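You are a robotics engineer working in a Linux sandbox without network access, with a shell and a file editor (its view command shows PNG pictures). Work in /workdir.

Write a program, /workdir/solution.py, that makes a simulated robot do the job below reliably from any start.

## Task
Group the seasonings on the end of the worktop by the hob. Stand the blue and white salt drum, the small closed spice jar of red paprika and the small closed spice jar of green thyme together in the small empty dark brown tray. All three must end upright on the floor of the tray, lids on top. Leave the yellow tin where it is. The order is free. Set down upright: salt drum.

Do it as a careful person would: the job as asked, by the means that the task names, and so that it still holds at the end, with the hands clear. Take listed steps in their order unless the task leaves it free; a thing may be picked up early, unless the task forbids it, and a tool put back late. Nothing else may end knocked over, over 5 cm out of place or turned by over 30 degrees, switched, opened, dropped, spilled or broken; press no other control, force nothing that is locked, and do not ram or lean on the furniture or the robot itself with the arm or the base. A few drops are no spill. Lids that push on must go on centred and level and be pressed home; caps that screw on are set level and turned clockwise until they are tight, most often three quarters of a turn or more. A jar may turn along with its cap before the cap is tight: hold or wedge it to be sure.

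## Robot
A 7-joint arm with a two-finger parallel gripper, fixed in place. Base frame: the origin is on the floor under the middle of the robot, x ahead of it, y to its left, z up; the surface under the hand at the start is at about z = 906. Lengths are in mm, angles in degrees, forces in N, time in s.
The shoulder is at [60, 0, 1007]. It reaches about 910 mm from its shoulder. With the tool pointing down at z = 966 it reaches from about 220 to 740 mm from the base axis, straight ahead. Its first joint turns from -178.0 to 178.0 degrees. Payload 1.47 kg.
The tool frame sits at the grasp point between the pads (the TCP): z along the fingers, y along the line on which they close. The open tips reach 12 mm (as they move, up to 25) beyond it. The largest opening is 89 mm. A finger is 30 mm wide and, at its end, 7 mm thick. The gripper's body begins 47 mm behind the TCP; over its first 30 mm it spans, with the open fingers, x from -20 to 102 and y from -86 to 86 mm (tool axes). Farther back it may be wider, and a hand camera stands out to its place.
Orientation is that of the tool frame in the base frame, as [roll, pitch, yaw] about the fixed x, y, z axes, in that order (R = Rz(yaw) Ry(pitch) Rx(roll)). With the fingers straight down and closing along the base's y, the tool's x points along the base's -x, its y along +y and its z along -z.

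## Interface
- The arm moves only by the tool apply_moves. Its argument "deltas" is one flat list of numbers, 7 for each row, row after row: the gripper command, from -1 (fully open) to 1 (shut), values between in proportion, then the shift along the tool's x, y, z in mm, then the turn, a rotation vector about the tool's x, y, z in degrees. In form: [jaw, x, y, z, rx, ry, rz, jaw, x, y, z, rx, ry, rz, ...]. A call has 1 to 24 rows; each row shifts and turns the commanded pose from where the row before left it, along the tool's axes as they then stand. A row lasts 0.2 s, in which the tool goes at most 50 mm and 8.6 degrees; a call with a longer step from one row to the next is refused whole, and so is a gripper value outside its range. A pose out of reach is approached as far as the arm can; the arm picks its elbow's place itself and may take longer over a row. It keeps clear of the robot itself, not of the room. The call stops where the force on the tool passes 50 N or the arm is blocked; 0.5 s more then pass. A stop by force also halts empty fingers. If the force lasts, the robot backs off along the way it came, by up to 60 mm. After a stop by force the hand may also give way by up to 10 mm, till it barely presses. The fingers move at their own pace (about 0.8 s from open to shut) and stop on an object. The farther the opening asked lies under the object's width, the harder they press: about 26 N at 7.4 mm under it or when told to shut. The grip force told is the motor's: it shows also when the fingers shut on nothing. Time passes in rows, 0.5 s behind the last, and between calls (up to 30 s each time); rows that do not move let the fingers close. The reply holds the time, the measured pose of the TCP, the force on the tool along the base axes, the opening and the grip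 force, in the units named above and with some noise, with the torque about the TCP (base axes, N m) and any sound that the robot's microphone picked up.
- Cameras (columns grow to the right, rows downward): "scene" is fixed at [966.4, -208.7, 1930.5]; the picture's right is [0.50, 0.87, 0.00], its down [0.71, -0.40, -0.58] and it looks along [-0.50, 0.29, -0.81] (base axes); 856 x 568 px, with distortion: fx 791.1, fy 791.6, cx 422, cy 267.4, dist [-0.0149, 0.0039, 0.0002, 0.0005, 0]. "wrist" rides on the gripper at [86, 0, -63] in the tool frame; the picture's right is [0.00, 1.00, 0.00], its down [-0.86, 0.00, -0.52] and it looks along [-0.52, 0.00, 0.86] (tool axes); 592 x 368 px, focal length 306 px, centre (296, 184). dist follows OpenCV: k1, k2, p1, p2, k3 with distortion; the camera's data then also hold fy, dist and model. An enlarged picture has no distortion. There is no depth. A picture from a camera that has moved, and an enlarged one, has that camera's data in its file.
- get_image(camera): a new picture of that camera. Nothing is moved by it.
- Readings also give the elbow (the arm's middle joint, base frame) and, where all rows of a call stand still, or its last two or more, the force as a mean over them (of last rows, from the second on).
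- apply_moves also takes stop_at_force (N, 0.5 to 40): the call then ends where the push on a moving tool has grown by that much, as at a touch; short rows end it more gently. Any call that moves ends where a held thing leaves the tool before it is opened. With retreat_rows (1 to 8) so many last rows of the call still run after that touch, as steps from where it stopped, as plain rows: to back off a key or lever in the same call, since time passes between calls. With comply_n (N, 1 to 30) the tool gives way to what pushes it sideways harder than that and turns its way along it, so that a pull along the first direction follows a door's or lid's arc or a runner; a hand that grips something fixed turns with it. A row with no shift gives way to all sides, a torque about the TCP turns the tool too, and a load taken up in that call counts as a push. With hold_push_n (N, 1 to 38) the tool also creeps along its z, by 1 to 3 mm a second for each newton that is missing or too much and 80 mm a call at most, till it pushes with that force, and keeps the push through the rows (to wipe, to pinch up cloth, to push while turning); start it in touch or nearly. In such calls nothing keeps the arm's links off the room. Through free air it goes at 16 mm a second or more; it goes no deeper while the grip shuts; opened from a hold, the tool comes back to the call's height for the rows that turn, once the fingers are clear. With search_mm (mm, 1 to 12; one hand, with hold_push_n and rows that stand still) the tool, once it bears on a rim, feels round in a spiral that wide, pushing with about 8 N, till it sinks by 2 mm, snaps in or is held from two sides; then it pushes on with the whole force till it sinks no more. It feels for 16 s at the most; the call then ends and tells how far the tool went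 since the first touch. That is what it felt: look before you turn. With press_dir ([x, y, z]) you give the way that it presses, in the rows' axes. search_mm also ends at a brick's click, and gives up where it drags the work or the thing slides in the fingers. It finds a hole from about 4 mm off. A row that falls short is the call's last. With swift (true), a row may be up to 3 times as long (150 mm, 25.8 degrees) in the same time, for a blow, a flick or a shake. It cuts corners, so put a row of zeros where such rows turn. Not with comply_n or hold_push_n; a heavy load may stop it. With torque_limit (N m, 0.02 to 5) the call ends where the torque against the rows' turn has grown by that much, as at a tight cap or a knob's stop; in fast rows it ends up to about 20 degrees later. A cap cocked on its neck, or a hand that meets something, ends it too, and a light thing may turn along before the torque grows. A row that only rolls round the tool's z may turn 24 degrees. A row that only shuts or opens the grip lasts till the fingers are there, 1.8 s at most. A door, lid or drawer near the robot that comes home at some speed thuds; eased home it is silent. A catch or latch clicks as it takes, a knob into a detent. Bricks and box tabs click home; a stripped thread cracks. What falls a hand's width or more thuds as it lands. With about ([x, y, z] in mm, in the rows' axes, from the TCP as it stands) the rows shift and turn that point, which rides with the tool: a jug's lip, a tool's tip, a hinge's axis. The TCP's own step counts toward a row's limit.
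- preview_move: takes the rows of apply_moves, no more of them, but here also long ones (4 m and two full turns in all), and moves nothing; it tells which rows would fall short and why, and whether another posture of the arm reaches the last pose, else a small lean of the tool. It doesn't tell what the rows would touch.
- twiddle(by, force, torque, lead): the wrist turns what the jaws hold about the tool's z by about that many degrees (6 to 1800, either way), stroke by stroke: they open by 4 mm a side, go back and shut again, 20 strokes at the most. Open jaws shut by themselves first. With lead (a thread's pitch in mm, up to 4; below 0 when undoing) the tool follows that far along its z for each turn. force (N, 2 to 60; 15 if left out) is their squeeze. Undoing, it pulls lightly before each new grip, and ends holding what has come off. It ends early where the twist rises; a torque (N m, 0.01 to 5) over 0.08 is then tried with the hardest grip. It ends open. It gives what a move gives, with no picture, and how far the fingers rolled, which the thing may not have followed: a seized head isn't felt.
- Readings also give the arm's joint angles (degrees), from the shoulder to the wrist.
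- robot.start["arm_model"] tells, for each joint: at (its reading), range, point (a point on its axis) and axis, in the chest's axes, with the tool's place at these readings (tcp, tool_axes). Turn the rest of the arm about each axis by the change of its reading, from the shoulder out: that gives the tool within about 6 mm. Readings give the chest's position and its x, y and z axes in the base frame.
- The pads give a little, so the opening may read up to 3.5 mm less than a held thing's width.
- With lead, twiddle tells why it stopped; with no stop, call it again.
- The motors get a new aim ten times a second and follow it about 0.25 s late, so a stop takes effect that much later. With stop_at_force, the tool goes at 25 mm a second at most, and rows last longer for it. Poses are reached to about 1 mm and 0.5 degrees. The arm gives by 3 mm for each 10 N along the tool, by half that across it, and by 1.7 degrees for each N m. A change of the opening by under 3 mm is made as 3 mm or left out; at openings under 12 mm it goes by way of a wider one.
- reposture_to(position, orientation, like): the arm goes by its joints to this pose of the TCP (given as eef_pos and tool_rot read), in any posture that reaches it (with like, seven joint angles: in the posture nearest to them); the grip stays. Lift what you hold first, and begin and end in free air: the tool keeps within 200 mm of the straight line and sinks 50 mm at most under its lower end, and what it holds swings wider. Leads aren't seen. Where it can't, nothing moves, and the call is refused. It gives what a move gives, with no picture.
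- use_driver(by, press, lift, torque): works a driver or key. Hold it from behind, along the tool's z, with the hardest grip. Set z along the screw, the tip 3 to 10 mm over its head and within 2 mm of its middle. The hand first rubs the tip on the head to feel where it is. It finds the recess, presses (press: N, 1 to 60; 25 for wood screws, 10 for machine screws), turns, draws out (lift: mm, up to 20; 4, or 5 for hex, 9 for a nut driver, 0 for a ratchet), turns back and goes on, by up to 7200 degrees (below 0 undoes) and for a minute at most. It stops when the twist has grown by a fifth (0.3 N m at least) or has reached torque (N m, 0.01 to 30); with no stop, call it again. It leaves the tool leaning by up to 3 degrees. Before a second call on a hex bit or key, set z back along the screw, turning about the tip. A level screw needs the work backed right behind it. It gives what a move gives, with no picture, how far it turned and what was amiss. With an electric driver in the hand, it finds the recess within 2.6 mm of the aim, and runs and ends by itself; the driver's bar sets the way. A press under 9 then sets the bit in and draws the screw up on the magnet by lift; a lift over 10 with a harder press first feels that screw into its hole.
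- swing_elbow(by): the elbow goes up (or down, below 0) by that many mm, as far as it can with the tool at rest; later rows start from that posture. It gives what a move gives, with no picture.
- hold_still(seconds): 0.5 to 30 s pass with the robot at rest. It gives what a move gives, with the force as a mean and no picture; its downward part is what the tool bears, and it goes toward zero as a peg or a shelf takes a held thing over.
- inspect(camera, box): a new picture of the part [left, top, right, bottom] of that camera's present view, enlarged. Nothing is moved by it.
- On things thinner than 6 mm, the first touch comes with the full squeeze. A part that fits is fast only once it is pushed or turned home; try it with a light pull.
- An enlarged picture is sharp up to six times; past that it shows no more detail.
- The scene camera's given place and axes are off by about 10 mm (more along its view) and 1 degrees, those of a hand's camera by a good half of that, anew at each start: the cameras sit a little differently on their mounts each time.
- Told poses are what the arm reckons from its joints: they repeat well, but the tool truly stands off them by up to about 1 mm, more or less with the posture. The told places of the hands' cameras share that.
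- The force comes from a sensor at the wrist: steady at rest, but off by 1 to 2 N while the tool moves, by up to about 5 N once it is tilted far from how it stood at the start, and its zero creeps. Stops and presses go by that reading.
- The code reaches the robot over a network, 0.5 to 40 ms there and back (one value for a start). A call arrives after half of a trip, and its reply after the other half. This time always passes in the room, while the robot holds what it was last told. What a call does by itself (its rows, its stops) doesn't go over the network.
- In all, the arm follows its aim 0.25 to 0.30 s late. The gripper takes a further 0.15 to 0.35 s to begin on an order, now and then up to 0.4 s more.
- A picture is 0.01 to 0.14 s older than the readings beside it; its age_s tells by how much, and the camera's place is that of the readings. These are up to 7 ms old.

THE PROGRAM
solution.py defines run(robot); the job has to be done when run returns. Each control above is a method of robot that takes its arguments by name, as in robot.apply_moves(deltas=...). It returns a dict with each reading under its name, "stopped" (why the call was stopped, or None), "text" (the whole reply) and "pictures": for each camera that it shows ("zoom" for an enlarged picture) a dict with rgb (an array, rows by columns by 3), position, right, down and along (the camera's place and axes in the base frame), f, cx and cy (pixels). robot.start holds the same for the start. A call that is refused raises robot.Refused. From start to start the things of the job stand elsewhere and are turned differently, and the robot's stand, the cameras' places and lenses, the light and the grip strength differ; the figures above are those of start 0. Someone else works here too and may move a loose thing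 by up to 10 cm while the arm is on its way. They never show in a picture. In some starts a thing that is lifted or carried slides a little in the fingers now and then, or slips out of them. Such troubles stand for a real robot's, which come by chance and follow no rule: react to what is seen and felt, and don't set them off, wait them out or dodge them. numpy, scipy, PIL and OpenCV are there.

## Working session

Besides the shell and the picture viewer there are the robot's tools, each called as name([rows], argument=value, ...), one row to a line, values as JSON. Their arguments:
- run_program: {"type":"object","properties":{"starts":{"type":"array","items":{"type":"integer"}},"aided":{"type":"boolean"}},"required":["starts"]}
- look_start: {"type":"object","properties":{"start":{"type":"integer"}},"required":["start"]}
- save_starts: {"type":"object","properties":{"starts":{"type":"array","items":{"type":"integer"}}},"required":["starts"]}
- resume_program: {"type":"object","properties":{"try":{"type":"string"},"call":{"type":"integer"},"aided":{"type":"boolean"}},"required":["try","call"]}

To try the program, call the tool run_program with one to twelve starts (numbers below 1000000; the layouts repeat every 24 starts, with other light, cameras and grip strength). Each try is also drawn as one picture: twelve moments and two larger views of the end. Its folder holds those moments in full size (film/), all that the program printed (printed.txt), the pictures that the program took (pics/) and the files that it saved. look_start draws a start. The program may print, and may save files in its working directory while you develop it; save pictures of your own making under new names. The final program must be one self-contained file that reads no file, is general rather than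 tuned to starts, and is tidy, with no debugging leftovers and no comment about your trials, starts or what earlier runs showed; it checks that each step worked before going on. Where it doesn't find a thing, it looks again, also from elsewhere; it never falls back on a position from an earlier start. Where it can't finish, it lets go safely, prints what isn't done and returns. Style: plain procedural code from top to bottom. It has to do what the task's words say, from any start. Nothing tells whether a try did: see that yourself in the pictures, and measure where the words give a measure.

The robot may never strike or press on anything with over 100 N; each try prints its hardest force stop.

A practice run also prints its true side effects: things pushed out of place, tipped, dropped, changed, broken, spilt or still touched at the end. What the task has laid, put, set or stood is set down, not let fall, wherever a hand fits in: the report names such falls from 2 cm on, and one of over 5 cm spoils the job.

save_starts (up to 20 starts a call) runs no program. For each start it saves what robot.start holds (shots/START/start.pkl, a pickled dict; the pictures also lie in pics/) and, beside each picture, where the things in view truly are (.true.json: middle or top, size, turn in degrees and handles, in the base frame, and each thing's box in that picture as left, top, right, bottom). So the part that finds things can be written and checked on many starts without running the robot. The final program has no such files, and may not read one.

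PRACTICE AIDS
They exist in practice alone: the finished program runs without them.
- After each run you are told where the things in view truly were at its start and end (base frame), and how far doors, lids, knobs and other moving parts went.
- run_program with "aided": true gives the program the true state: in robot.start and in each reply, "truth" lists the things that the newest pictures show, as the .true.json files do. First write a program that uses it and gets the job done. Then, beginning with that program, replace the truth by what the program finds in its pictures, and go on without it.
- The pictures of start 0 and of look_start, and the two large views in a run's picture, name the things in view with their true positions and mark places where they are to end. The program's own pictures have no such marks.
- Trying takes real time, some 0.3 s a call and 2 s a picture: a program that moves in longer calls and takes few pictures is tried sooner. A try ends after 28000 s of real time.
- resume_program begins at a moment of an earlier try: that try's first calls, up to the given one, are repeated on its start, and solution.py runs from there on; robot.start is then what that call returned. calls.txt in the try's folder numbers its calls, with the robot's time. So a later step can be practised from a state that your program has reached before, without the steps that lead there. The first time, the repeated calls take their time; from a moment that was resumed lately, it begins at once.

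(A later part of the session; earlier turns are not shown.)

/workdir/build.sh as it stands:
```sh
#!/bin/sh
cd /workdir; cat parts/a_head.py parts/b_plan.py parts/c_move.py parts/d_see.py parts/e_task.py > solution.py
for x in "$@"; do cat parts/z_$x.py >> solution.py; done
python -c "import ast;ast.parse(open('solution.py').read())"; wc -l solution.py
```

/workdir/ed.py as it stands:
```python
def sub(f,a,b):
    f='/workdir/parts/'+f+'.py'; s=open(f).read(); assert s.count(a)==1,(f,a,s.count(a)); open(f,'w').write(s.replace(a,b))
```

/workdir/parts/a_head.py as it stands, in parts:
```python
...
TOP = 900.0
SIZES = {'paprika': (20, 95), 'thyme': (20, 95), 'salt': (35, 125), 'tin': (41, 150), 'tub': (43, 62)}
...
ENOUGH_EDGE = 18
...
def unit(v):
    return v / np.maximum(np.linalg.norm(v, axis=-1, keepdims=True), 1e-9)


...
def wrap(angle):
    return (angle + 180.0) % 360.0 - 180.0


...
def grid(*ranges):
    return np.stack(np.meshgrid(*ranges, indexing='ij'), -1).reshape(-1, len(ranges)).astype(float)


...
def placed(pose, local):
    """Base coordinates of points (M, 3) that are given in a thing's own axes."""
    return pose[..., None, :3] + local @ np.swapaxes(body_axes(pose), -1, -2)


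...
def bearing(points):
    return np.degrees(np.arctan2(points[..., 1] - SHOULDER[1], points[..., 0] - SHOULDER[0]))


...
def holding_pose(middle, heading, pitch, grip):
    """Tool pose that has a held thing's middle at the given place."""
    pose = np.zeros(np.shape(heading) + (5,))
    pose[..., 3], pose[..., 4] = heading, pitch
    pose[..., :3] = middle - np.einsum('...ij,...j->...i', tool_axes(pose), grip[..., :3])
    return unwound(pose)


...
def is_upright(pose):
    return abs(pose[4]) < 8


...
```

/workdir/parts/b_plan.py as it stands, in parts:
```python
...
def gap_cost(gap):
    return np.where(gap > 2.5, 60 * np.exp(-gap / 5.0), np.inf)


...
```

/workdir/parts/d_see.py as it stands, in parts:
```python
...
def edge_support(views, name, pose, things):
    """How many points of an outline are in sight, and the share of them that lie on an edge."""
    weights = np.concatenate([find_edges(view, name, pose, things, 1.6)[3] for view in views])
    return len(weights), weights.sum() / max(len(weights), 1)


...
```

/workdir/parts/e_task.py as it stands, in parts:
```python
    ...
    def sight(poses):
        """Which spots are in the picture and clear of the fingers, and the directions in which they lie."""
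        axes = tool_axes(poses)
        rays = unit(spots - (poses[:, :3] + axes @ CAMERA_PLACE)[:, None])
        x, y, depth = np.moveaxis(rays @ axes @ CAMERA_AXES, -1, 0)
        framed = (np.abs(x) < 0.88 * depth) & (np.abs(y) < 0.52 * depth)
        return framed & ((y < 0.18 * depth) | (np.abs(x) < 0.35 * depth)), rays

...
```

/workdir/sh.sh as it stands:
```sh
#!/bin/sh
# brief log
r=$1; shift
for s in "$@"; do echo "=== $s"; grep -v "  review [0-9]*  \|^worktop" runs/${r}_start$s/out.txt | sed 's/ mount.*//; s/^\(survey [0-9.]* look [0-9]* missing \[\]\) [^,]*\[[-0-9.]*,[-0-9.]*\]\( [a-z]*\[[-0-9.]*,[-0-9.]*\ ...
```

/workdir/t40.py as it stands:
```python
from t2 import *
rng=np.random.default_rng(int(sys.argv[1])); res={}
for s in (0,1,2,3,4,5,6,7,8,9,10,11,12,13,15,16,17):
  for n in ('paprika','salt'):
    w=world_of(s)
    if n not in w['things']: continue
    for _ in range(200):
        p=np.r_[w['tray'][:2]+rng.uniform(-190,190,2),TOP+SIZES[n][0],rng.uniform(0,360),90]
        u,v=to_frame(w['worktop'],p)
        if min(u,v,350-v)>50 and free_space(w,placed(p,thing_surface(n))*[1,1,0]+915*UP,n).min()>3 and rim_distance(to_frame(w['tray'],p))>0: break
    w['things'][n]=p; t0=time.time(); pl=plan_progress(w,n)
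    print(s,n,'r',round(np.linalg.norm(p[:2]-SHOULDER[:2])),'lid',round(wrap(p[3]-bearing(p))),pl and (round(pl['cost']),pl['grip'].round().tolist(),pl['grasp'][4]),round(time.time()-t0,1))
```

```bash
cd /workdir && ./sh.sh 012 144 145 149 152 154 155 | grep -v "^ touch -\?[01]\." | sed 's/tin\[[^]]*\] //; s/tub\[[^]]*\] //' | cut -c1-150
```

```text
=== 144
survey 35.3 look 4 missing [] tra[-0.3,1.3,0.3]
PLAN 35.3 paprika tray 9 [ 0. 0. 18. 0.] [544. -36. 965. 0. 0.] [435. 171. 969. -0. 0.] 2.1
PLAN 105.6 thyme tray 18 [-2. 0. 7. 12.] [631. 204. 955. 40. 12.] [478. 192. 959. 40. 12.] 5.6
PLAN 148.7 salt tray 5 [ 0. 0. 22. 0.] [612. 48. 985. 110. 0.] [486. 122. 989. 110. 0.] 0.2
survey 220.9 look 40 missing [] tra[-0.9,1.3,0.2]
The salt drum, the paprika jar and the thyme jar stand in the tray.
END 220.9 153
=== 145
survey 30.1 look 4 missing [] tra[0.5,0.4,-0.2]
TIPPING salt 140
Letting go and looking again: tipped on purpose.
survey 108.4 look 8 missing [] tra[0.6,0.2,-0.3]
PLAN 108.4 paprika tray 7 [ 0. 0. 18. 0.] [261. 308. 965. -40. 0.] [109. 344. 969. -40. 0.] 0.9
PLAN 149.9 thyme tray 19 [-2. 0. 7. 12.] [208. 601. 955. 55. 12.] [ 77. 381. 959. 120. 12.] 6.6
PLAN 202.6 salt tray 7 [ 0. 0. 22. 0.] [267. 475. 985. 225. 0.] [150. 403. 989. 230. 0.] 0.4
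 SLIDE 35 4.0 67.6 sal[1.2,0.4,-0.4]
survey 263.0 look 44 missing [] tra[0.0,0.4,-0.5]
The salt drum, the paprika jar and the thyme jar stand in the tray.
END 263.0 174
=== 149
survey 38.3 look 4 missing [] tra[0.5,0.9,0.1]
TIPPING salt 120
Letting go and looking again: tipped on purpose.
survey 117.8 look 8 missing [] tra[0.6,1.2,0.2]
PLAN 117.8 paprika tray 7 [ 0. 0. 18. 0.] [546. -6. 965. 70. 0.] [472. 47. 969. 70. 0.] 1.0
PLAN 157.4 thyme tray 24 [-2. 0. 7. 12.] [603. 452. 955. 55. 12.] [504. 83. 959. 60. 12.] 6.4
PLAN 214.4 salt tray 5 [ 0. 0. 22. 0.] [542. 228. 985. 130. 0.] [437. 108. 989. 130. 0.] 0.2
 SLIDE 36 4.0 67.6 sal[-0.3,0.6,-0.0]
survey 285.2 look 46 missing [] tra[0.7,1.3,0.2]
The salt drum, the paprika jar and the thyme jar stand in the tray.
END 285.2 192
=== 152
survey 28.9 look 4 missing [] tra[0.9,-0.6,-0.1]
TIPPING thyme 280
Letting go and looking again: tipped on purpose.
survey 106.7 look 8 missing [] sal[0.5,-1.0] pap[-0.1,-0.3] thy[1.3,-1.3,87.1,90.0] tra[0.9,-0.5,-0.2]
survey 129.3 look 10 missing [] sal[0.4,-0.9] pap[-0.1,-0.3] thy[1.3,-1.3,87.6,90.0] tra[0.8,-0.3,-0.2]
PLAN 129.3 thyme foot 53 [-1. 0. 11. 52.] [540. 278. 928. -75. -36.] [562. 293. 955. 80. 52.] 6.5
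PLAN 191.0 paprika tray 7 [ 0. 0. 18. 0.] [474. 86. 965. 120. 0.] [409. 135. 969. 120. 0.] 1.3
PLAN 228.2 thyme tray 18 [-2. 0. 7. 12.] [563. 299. 955. 120. 12.] [376. 168. 959. 120. 12.] 3.9
PLAN 274.3 salt tray 9 [ 0. 0. 22. 0.] [645. 119. 985. 15. 0.] [447. 196. 989. 30. 0.] 0.7
survey 344.0 look 57 missing [] tra[0.7,-0.8,-0.4]
The salt drum, the paprika jar and the thyme jar stand in the tray.
END 344.0 227
=== 154
survey 27.9 look 4 missing [] tra[1.0,-0.2,-0.5]
TIPPING paprika 240
Letting go and looking again: tipped on purpose.
survey 94.6 look 8 missing [] sal[0.1,-2.7] pap[-1.6,-2.6,84.8,90.0] thy[1.4,-1.7] tra[1.4,-0.5,-0.7]
survey 120.1 look 10 missing [] sal[0.2,-2.4] pap[-1.3,-2.1,86.2,90.0] thy[1.5,-1.5] tra[1.6,-1.1,-0.8]
PLAN 120.1 paprika foot 27 [-3. 0. 28. 22.] [ 493. 12. 929. -128. -64.] [ 519. 30. 975. -130. 22.] 4.6
Letting go and looking again: the tray is not where it was.
survey 183.3 look 16 missing [] sal[0.2,-2.6] pap[-1.7,-2.6,84.8,90.0] thy[1.5,-1.8] tra[1.4,-0.1,-0.6]
survey 197.2 look 18 missing [] sal[0.3,-2.5] pap[-1.6,-2.5,85.5,90.0] thy[1.4,-1.7] tra[1.2,0.1,-0.5]
PLAN 197.2 paprika foot 28 [-1. 0. 19. 27.] [ 499. 19. 930. -129. -58.] [ 505. 16. 965. -130. 27.] 5.2
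 review 20 MOVED sal[0.3,-2.5] pap[-0.4,-0.8,86.2,90.0] thy[1.4,-1.7] tra[3.6,28.6,-3.7] 0.2
PLAN 229.8 paprika foot 29 [-1. 0. 19. 27.] [ 500. 21. 929. -128. -59.] [ 518. 31. 965. -120. 27.] 2.4
 review 21 MOVED sal[0.3,-2.5] pap[-0.4,-0.8,86.2,90.0] thy[1.4,-1.7] tra[0.6,3.5,-3.1] 0.2
PLAN 236.4 paprika foot 29 [-1. 0. 19. 27.] [ 500. 21. 929. -128. -59.] [ 518. 31. 965. -120. 27.] 2.5
 review 23 MOVED sal[0.3,-2.5] pap[0.2,-0.4,86.5,90.0] thy[1.4,-1.7] tra[3.3,31.3,-2.3] 0.3
PLAN 245.9 paprika foot 30 [-1. 0. 19. 27.] [ 501. 21. 928. -128. -59.] [ 518. 31. 965. -120. 27.] 4.1
 review 25 MOVED sal[0.3,-2.5] pap[0.7,-0.3,86.5,90.0] thy[1.4,-1.7] tra[-0.5,42.3,-1.6] 0.3
PLAN 259.2 paprika foot 31 [-1. 0. 19. 27.] [ 501. 21. 928. -129. -60.] [ 518. 31. 965. -120. 27.] 2.7
Letting go and looking again: the tub is not where it was.
survey 310.4 look 32 missing [] sal[0.3,-2.6] pap[-1.7,-2.6,84.5,90.0] thy[1.5,-1.4] tra[1.5,-0.3,-0.6]
survey 321.8 look 34 missing [] sal[0.3,-2.6] pap[-1.7,-2.4,85.1,90.0] thy[1.3,-1.7] tra[1.2,-0.2,-0.4]
PLAN 321.8 paprika foot 28 [ 3. 0. 28. -22.] [492. 12. 931. 51. 63.] [504. 17. 975. 60. -22.] 3.3
PLAN 368.4 paprika tray 8 [ 0. 0. 18. 0.] [500. 12. 965. 60. 0.] [406. 197. 969. 60. 0.] 0.7
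 SLIDE 45 41.5 35.1 pap[-1.2,-2.9,-0.1]
Letting go and looking again: the paprika has slipped in the fingers.
survey 425.3 look 50 missing [] tra[0.8,-0.3,-0.9]
PLAN 425.3 paprika tray 8 [ 0. 0. 18. 0.] [502. 15. 965. 90. 0.] [406. 197. 969. 90. 0.] 0.9
PLAN 471.4 thyme tray 17 [-2. 0. 7. 12.] [558. 372. 955. 40. 12.] [448. 217. 959. 40. 12.] 2.9
PLAN 512.1 salt tray 6 [ 0. 0. 22. 0.] [652. 144. 985. 110. 0.] [458. 148. 989. 110. 0.] 0.1
 SLIDE 77 3.5 68.0 sal[0.6,-1.0,0.4]
survey 582.6 look 85 missing [] tra[0.9,-0.5,-0.8]
The salt drum, the paprika jar and the thyme jar stand in the tray.
END 582.6 350
=== 155
survey 41.8 look 4 missing [] tra[0.4,-1.1,0.4]
TIPPING thyme 280
Letting go and looking again: tipped on purpose.
survey 118.8 look 8 missing [] sal[-0.2,-3.3] pap[-1.1,-2.6] thy[0.2,-2.2,88.7,90.0] tra[-1.1,-2.1,0.1]
survey 142.9 look 10 missing [] sal[-0.2,-3.1] pap[-1.1,-2.5] thy[0.4,-2.2,88.5,90.0] tra[0.2,-0.7,0.2]
PLAN 142.9 thyme foot 47 [ 12. 0. 34. -32.] [590. 103. 928. 98. 57.] [558. 135. 983. 120. -32.] 5.4
 SLIDE 14 3.5 39.5 thy[-0.4,1.9,2.0,-88.3,83.0]
 STOP apply_moves stopped in row 15: the held thing left the tool; the commanded pose is now the measured one 192.5 [557.9, 136.2, 1028.1] [-1.2, 0.3,
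Letting go and looking again: a move was stopped by a touch.
survey 235.7 look 19 missing [] tra[-0.9,-2.2,-0.0]
PLAN 235.7 paprika tray 8 [ 0. 0. 18. 0.] [497. 58. 965. 90. 0.] [430. 227. 969. 90. 0.] 0.8
PLAN 278.6 thyme tray 18 [-2. 0. 7. 12.] [562. 125. 955. 65. 12.] [464. 192. 959. 120. 12.] 4.2
 SLIDE 35 3.5 39.5 thy[-0.2,-1.8,0.1]
 SLIDE 36 6.0 39.5 thy[0.5,-1.2,-1.0]
PLAN 321.1 salt tray 6 [ 0. 0. 22. 0.] [665. 142. 985. 80. 0.] [495. 258. 989. 70. 0.] 0.4
 touch 2.2 [-0.4, 0.2, -4.6] 69.3
survey 388.6 look 53 missing [] tra[0.1,-2.8,0.3]
The salt drum, the paprika jar and the thyme jar stand in the tray.
END 388.6 226
```

```bash
cd /workdir && cat > ed7.py <<'E'
from ed import sub
sub('d_see','''        if name == world['held'] or edge_support([view], name, known, others)[0] < ENOUGH_EDGE:
            continue
''','''        grazing = name not in focus and unit(view['eye'] - known[:3])[2] < 0.35
        if name == world['held'] or grazing or edge_support([view], name, known, others)[0] < ENOUGH_EDGE:
            continue
''')
sub('b_plan','''    radius, height = SIZES[name]
    spots = placed(world['worktop'], grid(np.arange(60, 480, 20), np.arange(55, 310, 20), [height / 2]))
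''','''    radius, height = SIZES[name]
    radius = radius if is_upright(world['things'][name]) else height / 2
    spots = placed(world['worktop'], grid(np.arange(60, 480, 20), np.arange(55, 310, 20), [height / 2]))
''')
sub('b_plan','''    """Tool poses that stand the held thing on one of the spots, and their costs."""
    options = grid(np.arange(len(spots)), np.arange(0, 360, 10))
    middles, costs = np.hsplit(spots[options[:, 0].astype(int)], [3])
    poses = holding_pose(middles, options[:, 1], grip[3], grip)
''','''    """Tool poses that set the held thing down on one of the spots, and their costs."""
    index, headings = grid(np.arange(len(spots)), np.arange(0, 360, 10)).T
    middles, costs, pitch = spots[index.astype(int), :3], spots[index.astype(int), 3], grip[3]
    if abs(pitch) == 90:        # held across, it is laid with its lid toward the robot, to be stood up next
        middles[:, 2] = TOP + SIZES[name][0]
        costs, pitch = costs + 0.15 * np.abs(wrap(headings - bearing(middles) - 90 - pitch)), 0
    poses = holding_pose(middles, headings, pitch, grip)
''')
sub('b_plan','''    return poses, gap_cost(gap) + costs[:, 0]''','''    return poses, gap_cost(gap) + costs''')
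sub('b_plan','''    """Grips near the lid with their costs, the best first: deep, straight, and with the lid's mark in sight."""
    grips = []
''','''    """Grips with their costs, the best first: deep, straight, and with the lid's mark in sight."""
    grips = [] if upright else [(60, np.array([0.0, 0, max(29 - SIZES[name][0], 0), side])) for side in (-90, 90)]
''')
E
python ed7.py; sed -i 's/round(time.time()-t0,1))$/pl and (round(np.linalg.norm(pl["place"][:2]-SHOULDER[:2])),abs(pl["grip"][3])==90 and bool((lambda q:q and abs(q["grip"][3])<90)(plan_progress({**w,"things":{**w["things"],n:held_pose(pl["place"],pl["grip"])}},n)))),round(time.time()-t0,1))/' t40.py; python t40.py 0 2>&1 | sed 's/np.float64//g' | grep "None\|90.0\]"
```

```text
0 paprika r 637 lid -23 None None 3.1
1 paprika r 565 lid 94 (92, [0.0, 0.0, 9.0, 90.0], (0.0)) (571, True) 6.6
2 paprika r 450 lid -155 None None 2.6
3 salt r 690 lid 103 None None 2.2
4 paprika r 595 lid 87 None None 2.7
4 salt r 559 lid 77 (72, [0.0, 0.0, 0.0, -90.0], (0.0)) (501, False) 4.8
5 paprika r 556 lid 19 (97, [0.0, 0.0, 9.0, 90.0], (0.0)) (576, False) 6.1
5 salt r 518 lid -5 (69, [0.0, 0.0, 0.0, 90.0], (0.0)) (518, True) 17.1
7 paprika r 587 lid -80 None None 2.5
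8 paprika r 453 lid 48 None None 2.4
8 salt r 536 lid 177 (63, [0.0, 0.0, 0.0, -90.0], (0.0)) (547, False) 4.1
9 paprika r 461 lid -161 (90, [0.0, 0.0, 9.0, -90.0], (0.0)) (515, False) 4.9
10 salt r 616 lid 36 (77, [0.0, 0.0, 0.0, -90.0], (0.0)) (562, False) 4.4
11 salt r 624 lid -75 None None 1.9
12 paprika r 619 lid -110 (90, [0.0, 0.0, 9.0, 90.0], (0.0)) (615, True) 7.9
13 paprika r 624 lid -18 (93, [0.0, 0.0, 9.0, 90.0], (0.0)) (596, False) 12.2
```

```bash
cd /workdir && python - <<'E'
import re,ed
src=open('ed7.py').read()
calls=[]
exec(src.replace('from ed import sub',''),{'sub':lambda f,a,b:calls.append((f,a,b))})
for f,a,b in reversed(calls):
    if f=='b_plan': ed.sub(f,b,a)
E
diff parts/b_plan.py parts_v4/b_plan.py | grep -c . ; grep -n "== 90\|height / 2$" parts/b_plan.py; sed -i 's/pickle.dump(LOG,open(.log.pkl.,.wb.))/pickle.dump(LOG,open("log.pkl","wb"))/' parts/z_dev.py; ./build.sh dev
```

```text
74
1466 solution.py
```

run_program(starts=[130,131,132,133,135,137,146,147,148,150,151,153], aided=true)

```text
start 130: the program ran to its end; ended at 189 s after 114 calls; force stops 0; side effects: none; picture: runs/013_start130/film.png
truly, at the start (base frame, mm): blue salt drum middle [652.0, 146.0, 962.0], turned -140.0 degrees; condiment tray top [446.0, 169.0, 904.0], turned 28.0 degrees; paprika spice jar middle [550.0, 83.0, 947.0], turned -135.0 degrees; thyme spice jar middle [557.0, 373.0, 947.0], turned -135.0 degrees; condiment tray middle [446.0, 169.0, 912.0], turned 28.0 degrees; front right ring knob middle [311.0, 262.0, 922.0], turned to 0.0 degrees (shut 0.0, open 160.0); front left ring knob middle [368.0, 318.0, 922.0], turned to 0.0 degrees (shut 0.0, open 160.0)
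truly, at the end (base frame, mm): blue salt drum middle [459.0, 151.0, 966.0], turned -140.0 degrees; paprika spice jar middle [405.0, 198.0, 951.0], turned -136.0 degrees; thyme spice jar middle [448.0, 220.0, 951.0], turned -135.0 degrees; yellow chicory tin middle [734.0, 267.0, 975.0], turned -95.0 degrees; condiment tray middle [446.0, 169.0, 912.0], turned 28.0 degrees; knotted bread bag middle [951.0, 152.0, 900.0], turned -45.0 degrees
truly, parts that move: front right ring knob turns from 0 (shut) to 160 (open) degrees: 0 at the start, 0 to 0 on the way, 0 at the end; front left ring knob turns from 0 (shut) to 160 (open) degrees: 0 at the start, 0 to 0 on the way, 0 at the end; moka pot lid turns from 0 (shut) to 100 (open) degrees: -0 at the start, -0 to -0 on the way, -0 at the end; back right ring knob turns from 0 (shut) to 160 (open) degrees: 0 at the start, 0 to 0 on the way, 0 at the end; back left ring knob turns from 0 (shut) to 160 (open) degrees: 0 at the start, 0 to 0 on the way, 0 at the end; hob spark button slides from 0 (shut) to 2 (open) mm: -0 at the start, -0 to -0 on the way, -0 at the end; candle drawer slides from 0 (shut) to 384 (open) mm: 0 at the start, 0 to 0 on the way, 0 at the end

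start 131: the program ran to its end; ended at 186 s after 113 calls; force stops 0; side effects: none; picture: runs/013_start131/film.png
truly, at the start (base frame, mm): blue salt drum middle [665.0, 146.0, 962.0], turned -25.0 degrees; condiment tray top [479.0, 242.0, 904.0], turned 134.0 degrees; paprika spice jar middle [498.0, 61.0, 947.0], turned 151.0 degrees; thyme spice jar middle [576.0, 201.0, 947.0], turned 50.0 degrees; condiment tray middle [479.0, 242.0, 912.0], turned 134.0 degrees
truly, at the end (base frame, mm): blue salt drum middle [497.0, 258.0, 966.0], turned -46.0 degrees; condiment tray top [479.0, 242.0, 904.0], turned 134.0 degrees; paprika spice jar middle [432.0, 228.0, 951.0], turned 151.0 degrees; thyme spice jar middle [466.0, 194.0, 951.0], turned 50.0 degrees; moka pot lid middle [279.0, 435.0, 1122.0], turned to -0.0 degrees (shut 0.0, open 100.0); moka pot top middle [295.0, 419.0, 1068.0], turned -45.0 degrees; condiment tray middle [479.0, 242.0, 912.0], turned 134.0 degrees; front right ring knob middle [346.0, 297.0, 922.0], turned to 0.0 degrees (shut 0.0, open 160.0); front left ring knob middle [403.0, 354.0, 922.0], turned to 0.0 degrees (shut 0.0, open 160.0); back right ring knob middle [460.0, 410.0, 922.0], turned to 0.0 degrees (shut 0.0, open 160.0); moka pot boiler middle [279.0, 435.0, 980.0], turned -45.0 degrees; back left ring knob middle [516.0, 467.0, 922.0], turned to 0.0 degrees (shut 0.0, open 160.0); yellow chicory tin middle [766.0, 209.0, 975.0], turned -95.0 degrees
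truly, parts that move: front right ring knob turns from 0 (shut) to 160 (open) degrees: 0 at the start, 0 to 0 on the way, 0 at the end; moka pot lid turns from 0 (shut) to 100 (open) degrees: -0 at the start, -0 to -0 on the way, -0 at the end; front left ring knob turns from 0 (shut) to 160 (open) degrees: 0 at the start, 0 to 0 on the way, 0 at the end; back right ring knob turns from 0 (shut) to 160 (open) degrees: 0 at the start, 0 to 0 on the way, 0 at the end; back left ring knob turns from 0 (shut) to 160 (open) degrees: 0 at the start, 0 to 0 on the way, 0 at the end; candle drawer slides from 0 (shut) to 384 (open) mm: 0 at the start, 0 to 0 on the way, 0 at the end; hob spark button slides from 0 (shut) to 2 (open) mm: -0 at the start, -0 to -0 on the way, -0 at the end

start 132: the program ran to its end; ended at 329 s after 174 calls; force stops 0; side effects: none; picture: runs/013_start132/film.png
truly, at the start (base frame, mm): blue salt drum middle [608.0, 119.0, 962.0], turned -157.0 degrees; condiment tray top [412.0, 182.0, 904.0], turned -120.0 degrees; paprika spice jar middle [512.0, 96.0, 947.0], turned -135.0 degrees; thyme spice jar middle [546.0, 419.0, 947.0], turned -43.0 degrees; moka pot lid middle [279.0, 435.0, 1122.0], turned to -0.0 degrees (shut 0.0, open 100.0); moka pot top middle [295.0, 419.0, 1068.0], turned -45.0 degrees; moka pot boiler middle [279.0, 435.0, 980.0], turned -45.0 degrees; front right ring knob middle [346.0, 297.0, 922.0], turned to 0.0 degrees (shut 0.0, open 160.0); front left ring knob middle [403.0, 354.0, 922.0], turned to 0.0 degrees (shut 0.0, open 160.0); back right ring knob middle [460.0, 410.0, 922.0], turned to 0.0 degrees (shut 0.0, open 160.0); condiment tray middle [412.0, 182.0, 912.0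], turned -120.0 degrees; back left ring knob middle [516.0, 467.0, 922.0], turned to 0.0 degrees (shut 0.0, open 160.0)
truly, at the end (base frame, mm): blue salt drum middle [430.0, 164.0, 966.0], turned -157.0 degrees; condiment tray top [412.0, 182.0, 904.0], turned -120.0 degrees; paprika spice jar middle [363.0, 185.0, 951.0], turned -138.0 degrees; thyme spice jar middle [389.0, 223.0, 951.0], turned -111.0 degrees; moka pot lid middle [279.0, 435.0, 1122.0], turned to -0.0 degrees (shut 0.0, open 100.0); moka pot top middle [295.0, 419.0, 1068.0], turned -45.0 degrees; condiment tray middle [412.0, 182.0, 912.0], turned -120.0 degrees; front right ring knob middle [346.0, 297.0, 922.0], turned to 0.0 degrees (shut 0.0, open 160.0); front left ring knob middle [403.0, 354.0, 922.0], turned to 0.0 degrees (shut 0.0, open 160.0); back right ring knob middle [460.0, 410.0, 922.0], turned to 0.0 degrees (shut 0.0, open 160.0); yellow chicory tin middle [696.0, 280.0, 975.0], turned -95.0 degrees; moka pot boiler middle [279.0, 435.0, 980.0], turned -45.0 degrees; back left ring knob middle [516.0, 467.0, 922.0], turned to 0.0 degrees (shut 0.0, open 160.0)
truly, parts that move: moka pot lid turns from 0 (shut) to 100 (open) degrees: -0 at the start, -0 to -0 on the way, -0 at the end; front right ring knob turns from 0 (shut) to 160 (open) degrees: 0 at the start, 0 to 0 on the way, 0 at the end; front left ring knob turns from 0 (shut) to 160 (open) degrees: 0 at the start, 0 to 0 on the way, 0 at the end; back right ring knob turns from 0 (shut) to 160 (open) degrees: 0 at the start, 0 to 0 on the way, 0 at the end; back left ring knob turns from 0 (shut) to 160 (open) degrees: 0 at the start, 0 to 0 on the way, 0 at the end; hob spark button slides from 0 (shut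) to 2 (open) mm: -0 at the start, -0 to -0 on the way, -0 at the end; candle drawer slides from 0 (shut) to 384 (open) mm: 0 at the start, 0 to 0 on the way, 0 at the end

start 133: the program ran to its end; ended at 338 s after 130 calls; force stops 0; side effects: none; picture: runs/013_start133/film.png
truly, at the start (base frame, mm): blue salt drum middle [620.0, 163.0, 962.0], turned -108.0 degrees; condiment tray top [424.0, 213.0, 904.0], turned -66.0 degrees; paprika spice jar middle [633.0, 60.0, 947.0], turned -52.0 degrees; thyme spice jar middle [648.0, 302.0, 947.0], turned -135.0 degrees; moka pot lid middle [279.0, 435.0, 1122.0], turned to -0.0 degrees (shut 0.0, open 100.0); moka pot top middle [295.0, 419.0, 1068.0], turned -45.0 degrees; moka pot boiler middle [279.0, 435.0, 980.0], turned -45.0 degrees; front right ring knob middle [346.0, 297.0, 922.0], turned to 0.0 degrees (shut 0.0, open 160.0); front left ring knob middle [403.0, 354.0, 922.0], turned to 0.0 degrees (shut 0.0, open 160.0); back right ring knob middle [460.0, 410.0, 922.0], turned to 0.0 degrees (shut 0.0, open 160.0); back left ring knob middle [516.0, 467.0, 922.0], turned to 0.0 degrees (shut 0.0, open 160.0); condiment tray middle [424.0, 213.0, 912.0], turned -66.0 degrees; hob spark button middle [571.0, 521.0, 907.0], slid to -0.0 (shut 0.0, open 2.0)
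truly, at the end (base frame, mm): blue salt drum middle [446.0, 220.0, 966.0], turned -108.0 degrees; paprika spice jar middle [374.0, 217.0, 951.0], turned -47.0 degrees; thyme spice jar middle [648.0, 302.0, 947.0], turned -135.0 degrees; moka pot top middle [295.0, 419.0, 1068.0], turned -45.0 degrees; condiment tray middle [424.0, 213.0, 912.0], turned -66.0 degrees; front right ring knob middle [346.0, 297.0, 922.0], turned to 0.0 degrees (shut 0.0, open 160.0); front left ring knob middle [403.0, 354.0, 922.0], turned to 0.0 degrees (shut 0.0, open 160.0); back right ring knob middle [460.0, 410.0, 922.0], turned to 0.0 degrees (shut 0.0, open 160.0); moka pot boiler middle [279.0, 435.0, 980.0], turned -45.0 degrees; yellow chicory tin middle [749.0, 227.0, 975.0], turned -95.0 degrees; back left ring knob middle [516.0, 467.0, 922.0], turned to 0.0 degrees (shut 0.0, open 160.0)
truly, parts that move: moka pot lid turns from 0 (shut) to 100 (open) degrees: -0 at the start, -0 to -0 on the way, -0 at the end; front right ring knob turns from 0 (shut) to 160 (open) degrees: 0 at the start, 0 to 0 on the way, 0 at the end; front left ring knob turns from 0 (shut) to 160 (open) degrees: 0 at the start, 0 to 0 on the way, 0 at the end; back right ring knob turns from 0 (shut) to 160 (open) degrees: 0 at the start, 0 to 0 on the way, 0 at the end; back left ring knob turns from 0 (shut) to 160 (open) degrees: 0 at the start, 0 to 0 on the way, 0 at the end; hob spark button slides from 0 (shut) to 2 (open) mm: -0 at the start, -0 to -0 on the way, -0 at the end; candle drawer slides from 0 (shut) to 384 (open) mm: 0 at the start, 0 to 0 on the way, 0 at the end

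start 135: the program ran to its end; ended at 211 s after 118 calls; force stops 0; side effects: none; picture: runs/013_start135/film.png
truly, at the start (base frame, mm): blue salt drum middle [699.0, 285.0, 962.0], turned -130.0 degrees; condiment tray top [479.0, 59.0, 904.0], turned 27.0 degrees; paprika spice jar middle [596.0, -50.0, 947.0], turned 9.0 degrees; thyme spice jar middle [554.0, 236.0, 947.0], turned 133.0 degrees; condiment tray middle [479.0, 59.0, 912.0], turned 27.0 degrees; front right ring knob middle [346.0, 226.0, 922.0], turned to 0.0 degrees (shut 0.0, open 160.0); moka pot lid middle [279.0, 364.0, 1122.0], turned to -0.0 degrees (shut 0.0, open 100.0); front left ring knob middle [403.0, 283.0, 922.0], turned to 0.0 degrees (shut 0.0, open 160.0); moka pot top middle [295.0, 348.0, 1068.0], turned -45.0 degrees; moka pot boiler middle [279.0, 364.0, 980.0], turned -45.0 degrees; back right ring knob middle [460.0, 340.0, 922.0], turned to 0.0 degrees (shut 0.0, open 160.0); back left ring knob middle [516.0, 396.0, 922.0], turned to 0.0 degrees (shut 0.0, open 160.0); candle drawer middle [574.0, 142.0, 779.0], slid to 0.0 (shut 0.0, open 384.0); yellow chicory tin middle [757.0, 148.0, 975.0], turned -95.0 degrees
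truly, at the end (base frame, mm): blue salt drum middle [469.0, 80.0, 966.0], turned -95.0 degrees; paprika spice jar middle [476.0, 10.0, 951.0], turned 9.0 degrees; thyme spice jar middle [520.0, 32.0, 951.0], turned 134.0 degrees; condiment tray middle [479.0, 59.0, 912.0], turned 27.0 degrees; yellow chicory tin middle [757.0, 148.0, 975.0], turned -95.0 degrees; front right ring knob middle [346.0, 226.0, 922.0], turned to 0.0 degrees (shut 0.0, open 160.0); front left ring knob middle [403.0, 283.0, 922.0], turned to 0.0 degrees (shut 0.0, open 160.0); back right ring knob middle [460.0, 340.0, 922.0], turned to 0.0 degrees (shut 0.0, open 160.0); moka pot lid middle [279.0, 364.0, 1122.0], turned to -0.0 degrees (shut 0.0, open 100.0)
truly, parts that move: front right ring knob turns from 0 (shut) to 160 (open) degrees: 0 at the start, 0 to 0 on the way, 0 at the end; moka pot lid turns from 0 (shut) to 100 (open) degrees: -0 at the start, -0 to -0 on the way, -0 at the end; front left ring knob turns from 0 (shut) to 160 (open) degrees: 0 at the start, 0 to 0 on the way, 0 at the end; back right ring knob turns from 0 (shut) to 160 (open) degrees: 0 at the start, 0 to 0 on the way, 0 at the end; back left ring knob turns from 0 (shut) to 160 (open) degrees: 0 at the start, 0 to 0 on the way, 0 at the end; candle drawer slides from 0 (shut) to 384 (open) mm: 0 at the start, 0 to 0 on the way, 0 at the end; hob spark button slides from 0 (shut) to 2 (open) mm: -0 at the start, -0 to -0 on the way, -0 at the end

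start 137: the program ran to its end; ended at 238 s after 142 calls; force stops 0; side effects: none; picture: runs/013_start137/film.png
truly, at the start (base frame, mm): blue salt drum middle [623.0, 118.0, 962.0], turned 155.0 degrees; condiment tray top [368.0, 156.0, 904.0], turned 51.0 degrees; paprika spice jar middle [493.0, 19.0, 947.0], turned -57.0 degrees; thyme spice jar middle [539.0, 296.0, 947.0], turned -135.0 degrees; condiment tray middle [368.0, 156.0, 912.0], turned 51.0 degrees
truly, at the end (base frame, mm): blue salt drum middle [382.0, 140.0, 966.0], turned -158.0 degrees; condiment tray top [368.0, 156.0, 904.0], turned 51.0 degrees; paprika spice jar middle [318.0, 164.0, 951.0], turned -57.0 degrees; thyme spice jar middle [349.0, 201.0, 951.0], turned -135.0 degrees; yellow chicory tin middle [716.0, 190.0, 975.0], turned -95.0 degrees; condiment tray middle [368.0, 156.0, 912.0], turned 51.0 degrees; knotted bread bag middle [951.0, 152.0, 900.0], turned -45.0 degrees; lid middle [1082.0, 64.0, 1059.0], turned -45.0 degrees
truly, parts that move: front right ring knob turns from 0 (shut) to 160 (open) degrees: 0 at the start, 0 to 0 on the way, 0 at the end; moka pot lid turns from 0 (shut) to 100 (open) degrees: -0 at the start, -0 to -0 on the way, -0 at the end; back right ring knob turns from 0 (shut) to 160 (open) degrees: 0 at the start, 0 to 0 on the way, 0 at the end; front left ring knob turns from 0 (shut) to 160 (open) degrees: 0 at the start, 0 to 0 on the way, 0 at the end; back left ring knob turns from 0 (shut) to 160 (open) degrees: 0 at the start, 0 to 0 on the way, 0 at the end; hob spark button slides from 0 (shut) to 2 (open) mm: -0 at the start, -0 to -0 on the way, -0 at the end; candle drawer slides from 0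 (shut) to 384 (open) mm: 0 at the start, 0 to 0 on the way, 0 at the end

start 146: the program ran to its end; ended at 199 s after 118 calls; force stops 0; side effects: none; picture: runs/013_start146/film.png
truly, at the start (base frame, mm): blue salt drum middle [699.0, 262.0, 962.0], turned 53.0 degrees; condiment tray top [515.0, 36.0, 904.0], turned -174.0 degrees; paprika spice jar middle [681.0, 76.0, 947.0], turned -45.0 degrees; thyme spice jar middle [436.0, 189.0, 947.0], turned -46.0 degrees; moka pot lid middle [279.0, 364.0, 1122.0], turned to -0.0 degrees (shut 0.0, open 100.0); moka pot top middle [295.0, 348.0, 1068.0], turned -45.0 degrees; moka pot boiler middle [279.0, 364.0, 980.0], turned -45.0 degrees; back right ring knob middle [460.0, 340.0, 922.0], turned to 0.0 degrees (shut 0.0, open 160.0); front left ring knob middle [403.0, 283.0, 922.0], turned to 0.0 degrees (shut 0.0, open 160.0); back left ring knob middle [516.0, 396.0, 922.0], turned to 0.0 degrees (shut 0.0, open 160.0); front right ring knob middle [346.0, 226.0, 922.0], turned to 0.0 degrees (shut 0.0, open 160.0); hob spark button middle [571.0, 451.0, 907.0], slid to -0.0 (shut 0.0, open 2.0); white coarse salt tub middle [711.0, 463.0, 931.0], turned 55.0 degrees; condiment tray middle [515.0, 36.0, 912.0], turned -174.0 degrees; yellow chicory tin middle [758.0, 147.0, 975.0], turned -95.0 degrees
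truly, at the end (base frame, mm): blue salt drum middle [512.0, 61.0, 966.0], turned -17.0 degrees; condiment tray top [515.0, 36.0, 904.0], turned -174.0 degrees; paprika spice jar middle [543.0, -4.0, 951.0], turned -40.0 degrees; thyme spice jar middle [495.0, -10.0, 951.0], turned -45.0 degrees; condiment tray middle [515.0, 36.0, 912.0], turned -174.0 degrees; yellow chicory tin middle [758.0, 147.0, 975.0], turned -95.0 degrees; front right ring knob middle [346.0, 226.0, 922.0], turned to 0.0 degrees (shut 0.0, open 160.0); front left ring knob middle [403.0, 283.0, 922.0], turned to 0.0 degrees (shut 0.0, open 160.0); back right ring knob middle [460.0, 340.0, 922.0], turned to 0.0 degrees (shut 0.0, open 160.0); moka pot lid middle [279.0, 364.0, 1122.0], turned to -0.0 degrees (shut 0.0, open 100.0)
truly, parts that move: moka pot lid turns from 0 (shut) to 100 (open) degrees: -0 at the start, -0 to -0 on the way, -0 at the end; back right ring knob turns from 0 (shut) to 160 (open) degrees: 0 at the start, 0 to 0 on the way, 0 at the end; front left ring knob turns from 0 (shut) to 160 (open) degrees: 0 at the start, 0 to 0 on the way, 0 at the end; back left ring knob turns from 0 (shut) to 160 (open) degrees: 0 at the start, 0 to 0 on the way, 0 at the end; front right ring knob turns from 0 (shut) to 160 (open) degrees: 0 at the start, 0 to 0 on the way, 0 at the end; hob spark button slides from 0 (shut) to 2 (open) mm: -0 at the start, -0 to -0 on the way, -0 at the end

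start 147: the program ran to its end; ended at 202 s after 112 calls; force stops 0; side effects: none; picture: runs/013_start147/film.png
truly, at the start (base frame, mm): blue salt drum middle [747.0, 140.0, 962.0], turned -52.0 degrees; condiment tray top [559.0, 245.0, 904.0], turned 100.0 degrees; paprika spice jar middle [509.0, 71.0, 947.0], turned 48.0 degrees; thyme spice jar middle [639.0, 385.0, 947.0], turned -135.0 degrees; moka pot lid middle [279.0, 364.0, 1122.0], turned to -0.0 degrees (shut 0.0, open 100.0); moka pot top middle [295.0, 348.0, 1068.0], turned -45.0 degrees; front right ring knob middle [346.0, 226.0, 922.0], turned to 0.0 degrees (shut 0.0, open 160.0); front left ring knob middle [403.0, 283.0, 922.0], turned to 0.0 degrees (shut 0.0, open 160.0); moka pot boiler middle [279.0, 364.0, 980.0], turned -45.0 degrees; condiment tray middle [559.0, 245.0, 912.0], turned 100.0 degrees; back right ring knob middle [460.0, 340.0, 922.0], turned to 0.0 degrees (shut 0.0, open 160.0)
truly, at the end (base frame, mm): blue salt drum middle [580.0, 250.0, 966.0], turned -52.0 degrees; condiment tray top [559.0, 245.0, 904.0], turned 100.0 degrees; paprika spice jar middle [519.0, 213.0, 951.0], turned 48.0 degrees; thyme spice jar middle [511.0, 260.0, 951.0], turned -119.0 degrees; condiment tray middle [559.0, 245.0, 912.0], turned 100.0 degrees; front right ring knob middle [346.0, 226.0, 922.0], turned to 0.0 degrees (shut 0.0, open 160.0); front left ring knob middle [403.0, 283.0, 922.0], turned to 0.0 degrees (shut 0.0, open 160.0); yellow chicory tin middle [816.0, 279.0, 975.0], turned -95.0 degrees; back right ring knob middle [460.0, 340.0, 922.0], turned to 0.0 degrees (shut 0.0, open 160.0); moka pot lid middle [279.0, 364.0,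 1122.0], turned to -0.0 degrees (shut 0.0, open 100.0)
truly, parts that move: moka pot lid turns from 0 (shut) to 100 (open) degrees: -0 at the start, -0 to -0 on the way, -0 at the end; front right ring knob turns from 0 (shut) to 160 (open) degrees: 0 at the start, 0 to 0 on the way, 0 at the end; front left ring knob turns from 0 (shut) to 160 (open) degrees: 0 at the start, 0 to 0 on the way, 0 at the end; back right ring knob turns from 0 (shut) to 160 (open) degrees: 0 at the start, 0 to 0 on the way, 0 at the end; back left ring knob turns from 0 (shut) to 160 (open) degrees: 0 at the start, 0 to 0 on the way, 0 at the end; hob spark button slides from 0 (shut) to 2 (open) mm: -0 at the start, -0 to -0 on the way, -0 at the end; candle drawer slides from 0 (shut) to 384 (open) mm: 0 at the start, 0 to 0 on the way, 0 at the end

start 148: the program ran to its end; ended at 304 s after 162 calls; force stops 0; side effects: none; picture: runs/013_start148/film.png
truly, at the start (base frame, mm): blue salt drum middle [543.0, -271.0, 962.0], turned 82.0 degrees; condiment tray top [426.0, -147.0, 904.0], turned -93.0 degrees; paprika spice jar middle [590.0, -367.0, 947.0], turned -111.0 degrees; thyme spice jar middle [638.0, -80.0, 947.0], turned 180.0 degrees; condiment tray middle [426.0, -147.0, 912.0], turned -93.0 degrees; table fork middle [385.0, -600.0, 826.0], turned -90.0 degrees; table spoon middle [428.0, -601.0, 828.0], turned -90.0 degrees
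truly, at the end (base frame, mm): blue salt drum middle [453.0, -150.0, 966.0], turned 82.0 degrees; paprika spice jar middle [382.0, -166.0, 951.0], turned -106.0 degrees; thyme spice jar middle [389.0, -121.0, 951.0], turned 170.0 degrees; moka pot lid middle [405.0, 160.0, 1122.0], turned to -0.0 degrees (shut 0.0, open 100.0); moka pot top middle [405.0, 137.0, 1068.0], turned -90.0 degrees; front right ring knob middle [355.0, 15.0, 922.0], turned to -0.0 degrees (shut 0.0, open 160.0); condiment tray middle [426.0, -147.0, 912.0], turned -93.0 degrees; front left ring knob middle [435.0, 15.0, 922.0], turned to 0.0 degrees (shut 0.0, open 160.0); moka pot boiler middle [405.0, 160.0, 980.0], turned -90.0 degrees; back right ring knob middle [515.0, 15.0, 922.0], turned to 0.0 degrees (shut 0.0, open 160.0); back left ring knob middle [595.0, 15.0, 922.0], turned to 0.0 degrees (shut 0.0, open 160.0)
truly, parts that move: front right ring knob turns from 0 (shut) to 160 (open) degrees: -0 at the start, -0 to -0 on the way, -0 at the end; moka pot lid turns from 0 (shut) to 100 (open) degrees: -0 at the start, -0 to -0 on the way, -0 at the end; front left ring knob turns from 0 (shut) to 160 (open) degrees: 0 at the start, 0 to 0 on the way, 0 at the end; back right ring knob turns from 0 (shut) to 160 (open) degrees: 0 at the start, 0 to 0 on the way, 0 at the end; back left ring knob turns from 0 (shut) to 160 (open) degrees: 0 at the start, 0 to 0 on the way, 0 at the end; hob spark button slides from 0 (shut) to 2 (open) mm: -0 at the start, -0 to -0 on the way, -0 at the end; candle drawer slides from 0 (shut) to 384 (open) mm: 0 at the start, 0 to 0 on the way, 0 at the end

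start 150: the program ran to its end; ended at 199 s after 117 calls; force stops 0; side effects: none; picture: runs/013_start150/film.png
truly, at the start (base frame, mm): blue salt drum middle [330.0, -738.0, 962.0], turned 174.0 degrees; condiment tray top [445.0, -357.0, 904.0], turned -168.0 degrees; paprika spice jar middle [466.0, -230.0, 947.0], turned 27.0 degrees; thyme spice jar middle [501.0, -528.0, 947.0], turned 96.0 degrees; condiment tray middle [445.0, -357.0, 912.0], turned -168.0 degrees; yellow chicory tin middle [320.0, -600.0, 975.0], turned 130.0 degrees; front right ring knob middle [615.0, -255.0, 922.0], turned to 0.0 degrees (shut 0.0, open 160.0); front left ring knob middle [615.0, -335.0, 922.0], turned to 0.0 degrees (shut 0.0, open 160.0)
truly, at the end (base frame, mm): blue salt drum middle [451.0, -380.0, 966.0], turned 154.0 degrees; paprika spice jar middle [459.0, -309.0, 951.0], turned 26.0 degrees; thyme spice jar middle [412.0, -321.0, 951.0], turned 96.0 degrees; moka pot lid middle [760.0, -305.0, 1122.0], turned to -0.0 degrees (shut 0.0, open 100.0); moka pot top middle [738.0, -305.0, 1068.0], turned -180.0 degrees; front right ring knob middle [615.0, -255.0, 922.0], turned to 0.0 degrees (shut 0.0, open 160.0); condiment tray middle [445.0, -357.0, 912.0], turned -168.0 degrees; front left ring knob middle [615.0, -335.0, 922.0], turned to 0.0 degrees (shut 0.0, open 160.0); back right ring knob middle [615.0, -415.0, 922.0], turned to 0.0 degrees (shut 0.0, open 160.0); moka pot boiler middle [760.0, -305.0, 980.0], turned -180.0 degrees; back left ring knob middle [615.0, -495.0, 922.0], turned to 0.0 degrees (shut 0.0, open 160.0); yellow chicory tin middle [320.0, -600.0, 975.0], turned 130.0 degrees
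truly, parts that move: front right ring knob turns from 0 (shut) to 160 (open) degrees: 0 at the start, 0 to 0 on the way, 0 at the end; front left ring knob turns from 0 (shut) to 160 (open) degrees: 0 at the start, 0 to 0 on the way, 0 at the end; back right ring knob turns from 0 (shut) to 160 (open) degrees: 0 at the start, 0 to 0 on the way, 0 at the end; moka pot lid turns from 0 (shut) to 100 (open) degrees: -0 at the start, -0 to -0 on the way, -0 at the end; back left ring knob turns from 0 (shut) to 160 (open) degrees: 0 at the start, 0 to 0 on the way, 0 at the end; hob spark button slides from 0 (shut) to 2 (open) mm: -0 at the start, -0 to -0 on the way, -0 at the end; candle drawer slides from 0 (shut) to 384 (open) mm: 0 at the start, 0 to 0 on the way, 0 at the end

start 151: the program ran to its end; ended at 199 s after 113 calls; force stops 0; side effects: none; picture: runs/013_start151/film.png
truly, at the start (base frame, mm): blue salt drum middle [317.0, 600.0, 962.0], turned 75.0 degrees; condiment tray top [153.0, 440.0, 904.0], turned -125.0 degrees; paprika spice jar middle [301.0, 516.0, 947.0], turned 91.0 degrees; thyme spice jar middle [80.0, 676.0, 947.0], turned -90.0 degrees; condiment tray middle [153.0, 440.0, 912.0], turned -125.0 degrees; table fork middle [600.0, 385.0, 826.0], turned 0.0 degrees; table spoon middle [601.0, 428.0, 828.0], turned 0.0 degrees; black cutlery tray middle [600.0, 475.0, 842.0], turned 0.0 degrees
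truly, at the end (base frame, mm): blue salt drum middle [170.0, 425.0, 966.0], turned 140.0 degrees; paprika spice jar middle [103.0, 445.0, 951.0], turned 90.0 degrees; thyme spice jar middle [132.0, 484.0, 951.0], turned -106.0 degrees; condiment tray middle [153.0, 440.0, 912.0], turned -125.0 degrees; yellow chicory tin middle [280.0, 726.0, 975.0], turned -50.0 degrees
truly, parts that move: back right ring knob turns from 0 (shut) to 160 (open) degrees: 0 at the start, 0 to 0 on the way, 0 at the end; front left ring knob turns from 0 (shut) to 160 (open) degrees: 0 at the start, 0 to 0 on the way, 0 at the end; back left ring knob turns from 0 (shut) to 160 (open) degrees: 0 at the start, 0 to 0 on the way, 0 at the end; front right ring knob turns from 0 (shut) to 160 (open) degrees: 0 at the start, 0 to 0 on the way, 0 at the end; moka pot lid turns from 0 (shut) to 100 (open) degrees: -0 at the start, -0 to -0 on the way, -0 at the end; candle drawer slides from 0 (shut) to 384 (open) mm: 0 at the start, 0 to 0 on the way, 0 at the end; hob spark button slides from 0 (shut) to 2 (open) mm: -0 at the start, -0 to -0 on the way, -0 at the end

start 153: the program ran to its end; ended at 189 s after 116 calls; force stops 0; side effects: none; picture: runs/013_start153/film.png
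truly, at the start (base frame, mm): blue salt drum middle [672.0, 170.0, 962.0], turned -85.0 degrees; condiment tray top [408.0, 111.0, 904.0], turned -47.0 degrees; paprika spice jar middle [565.0, 64.0, 947.0], turned -137.0 degrees; thyme spice jar middle [554.0, 441.0, 947.0], turned -135.0 degrees; moka pot lid middle [209.0, 435.0, 1122.0], turned to -0.0 degrees (shut 0.0, open 100.0); moka pot top middle [224.0, 419.0, 1068.0], turned -45.0 degrees; front right ring knob middle [276.0, 297.0, 922.0], turned to 0.0 degrees (shut 0.0, open 160.0); front left ring knob middle [332.0, 354.0, 922.0], turned to 0.0 degrees (shut 0.0, open 160.0); moka pot boiler middle [209.0, 435.0, 980.0], turned -45.0 degrees; condiment tray middle [408.0, 111.0, 912.0], turned -47.0 degrees; back right ring knob middle [389.0, 410.0, 922.0], turned to 0.0 degrees (shut 0.0, open 160.0); back left ring knob middle [445.0, 467.0, 922.0], turned to 0.0 degrees (shut 0.0, open 160.0); hob spark button middle [500.0, 521.0, 907.0], slid to -0.0 (shut 0.0, open 2.0)
truly, at the end (base frame, mm): blue salt drum middle [427.0, 127.0, 966.0], turned -85.0 degrees; paprika spice jar middle [393.0, 64.0, 951.0], turned -136.0 degrees; thyme spice jar middle [360.0, 100.0, 951.0], turned -162.0 degrees; condiment tray middle [408.0, 111.0, 912.0], turned -47.0 degrees; yellow chicory tin middle [731.0, 335.0, 975.0], turned -95.0 degrees
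truly, parts that move: moka pot lid turns from 0 (shut) to 100 (open) degrees: -0 at the start, -0 to -0 on the way, -0 at the end; front right ring knob turns from 0 (shut) to 160 (open) degrees: 0 at the start, 0 to 0 on the way, 0 at the end; front left ring knob turns from 0 (shut) to 160 (open) degrees: 0 at the start, 0 to 0 on the way, 0 at the end; back right ring knob turns from 0 (shut) to 160 (open) degrees: 0 at the start, 0 to 0 on the way, 0 at the end; back left ring knob turns from 0 (shut) to 160 (open) degrees: 0 at the start, 0 to 0 on the way, 0 at the end; hob spark button slides from 0 (shut) to 2 (open) mm: -0 at the start, -0 to -0 on the way, -0 at the end; candle drawer slides from 0 (shut) to 384 (open) mm: 0 at the start, 0 to 0 on the way, 0 at the end
```

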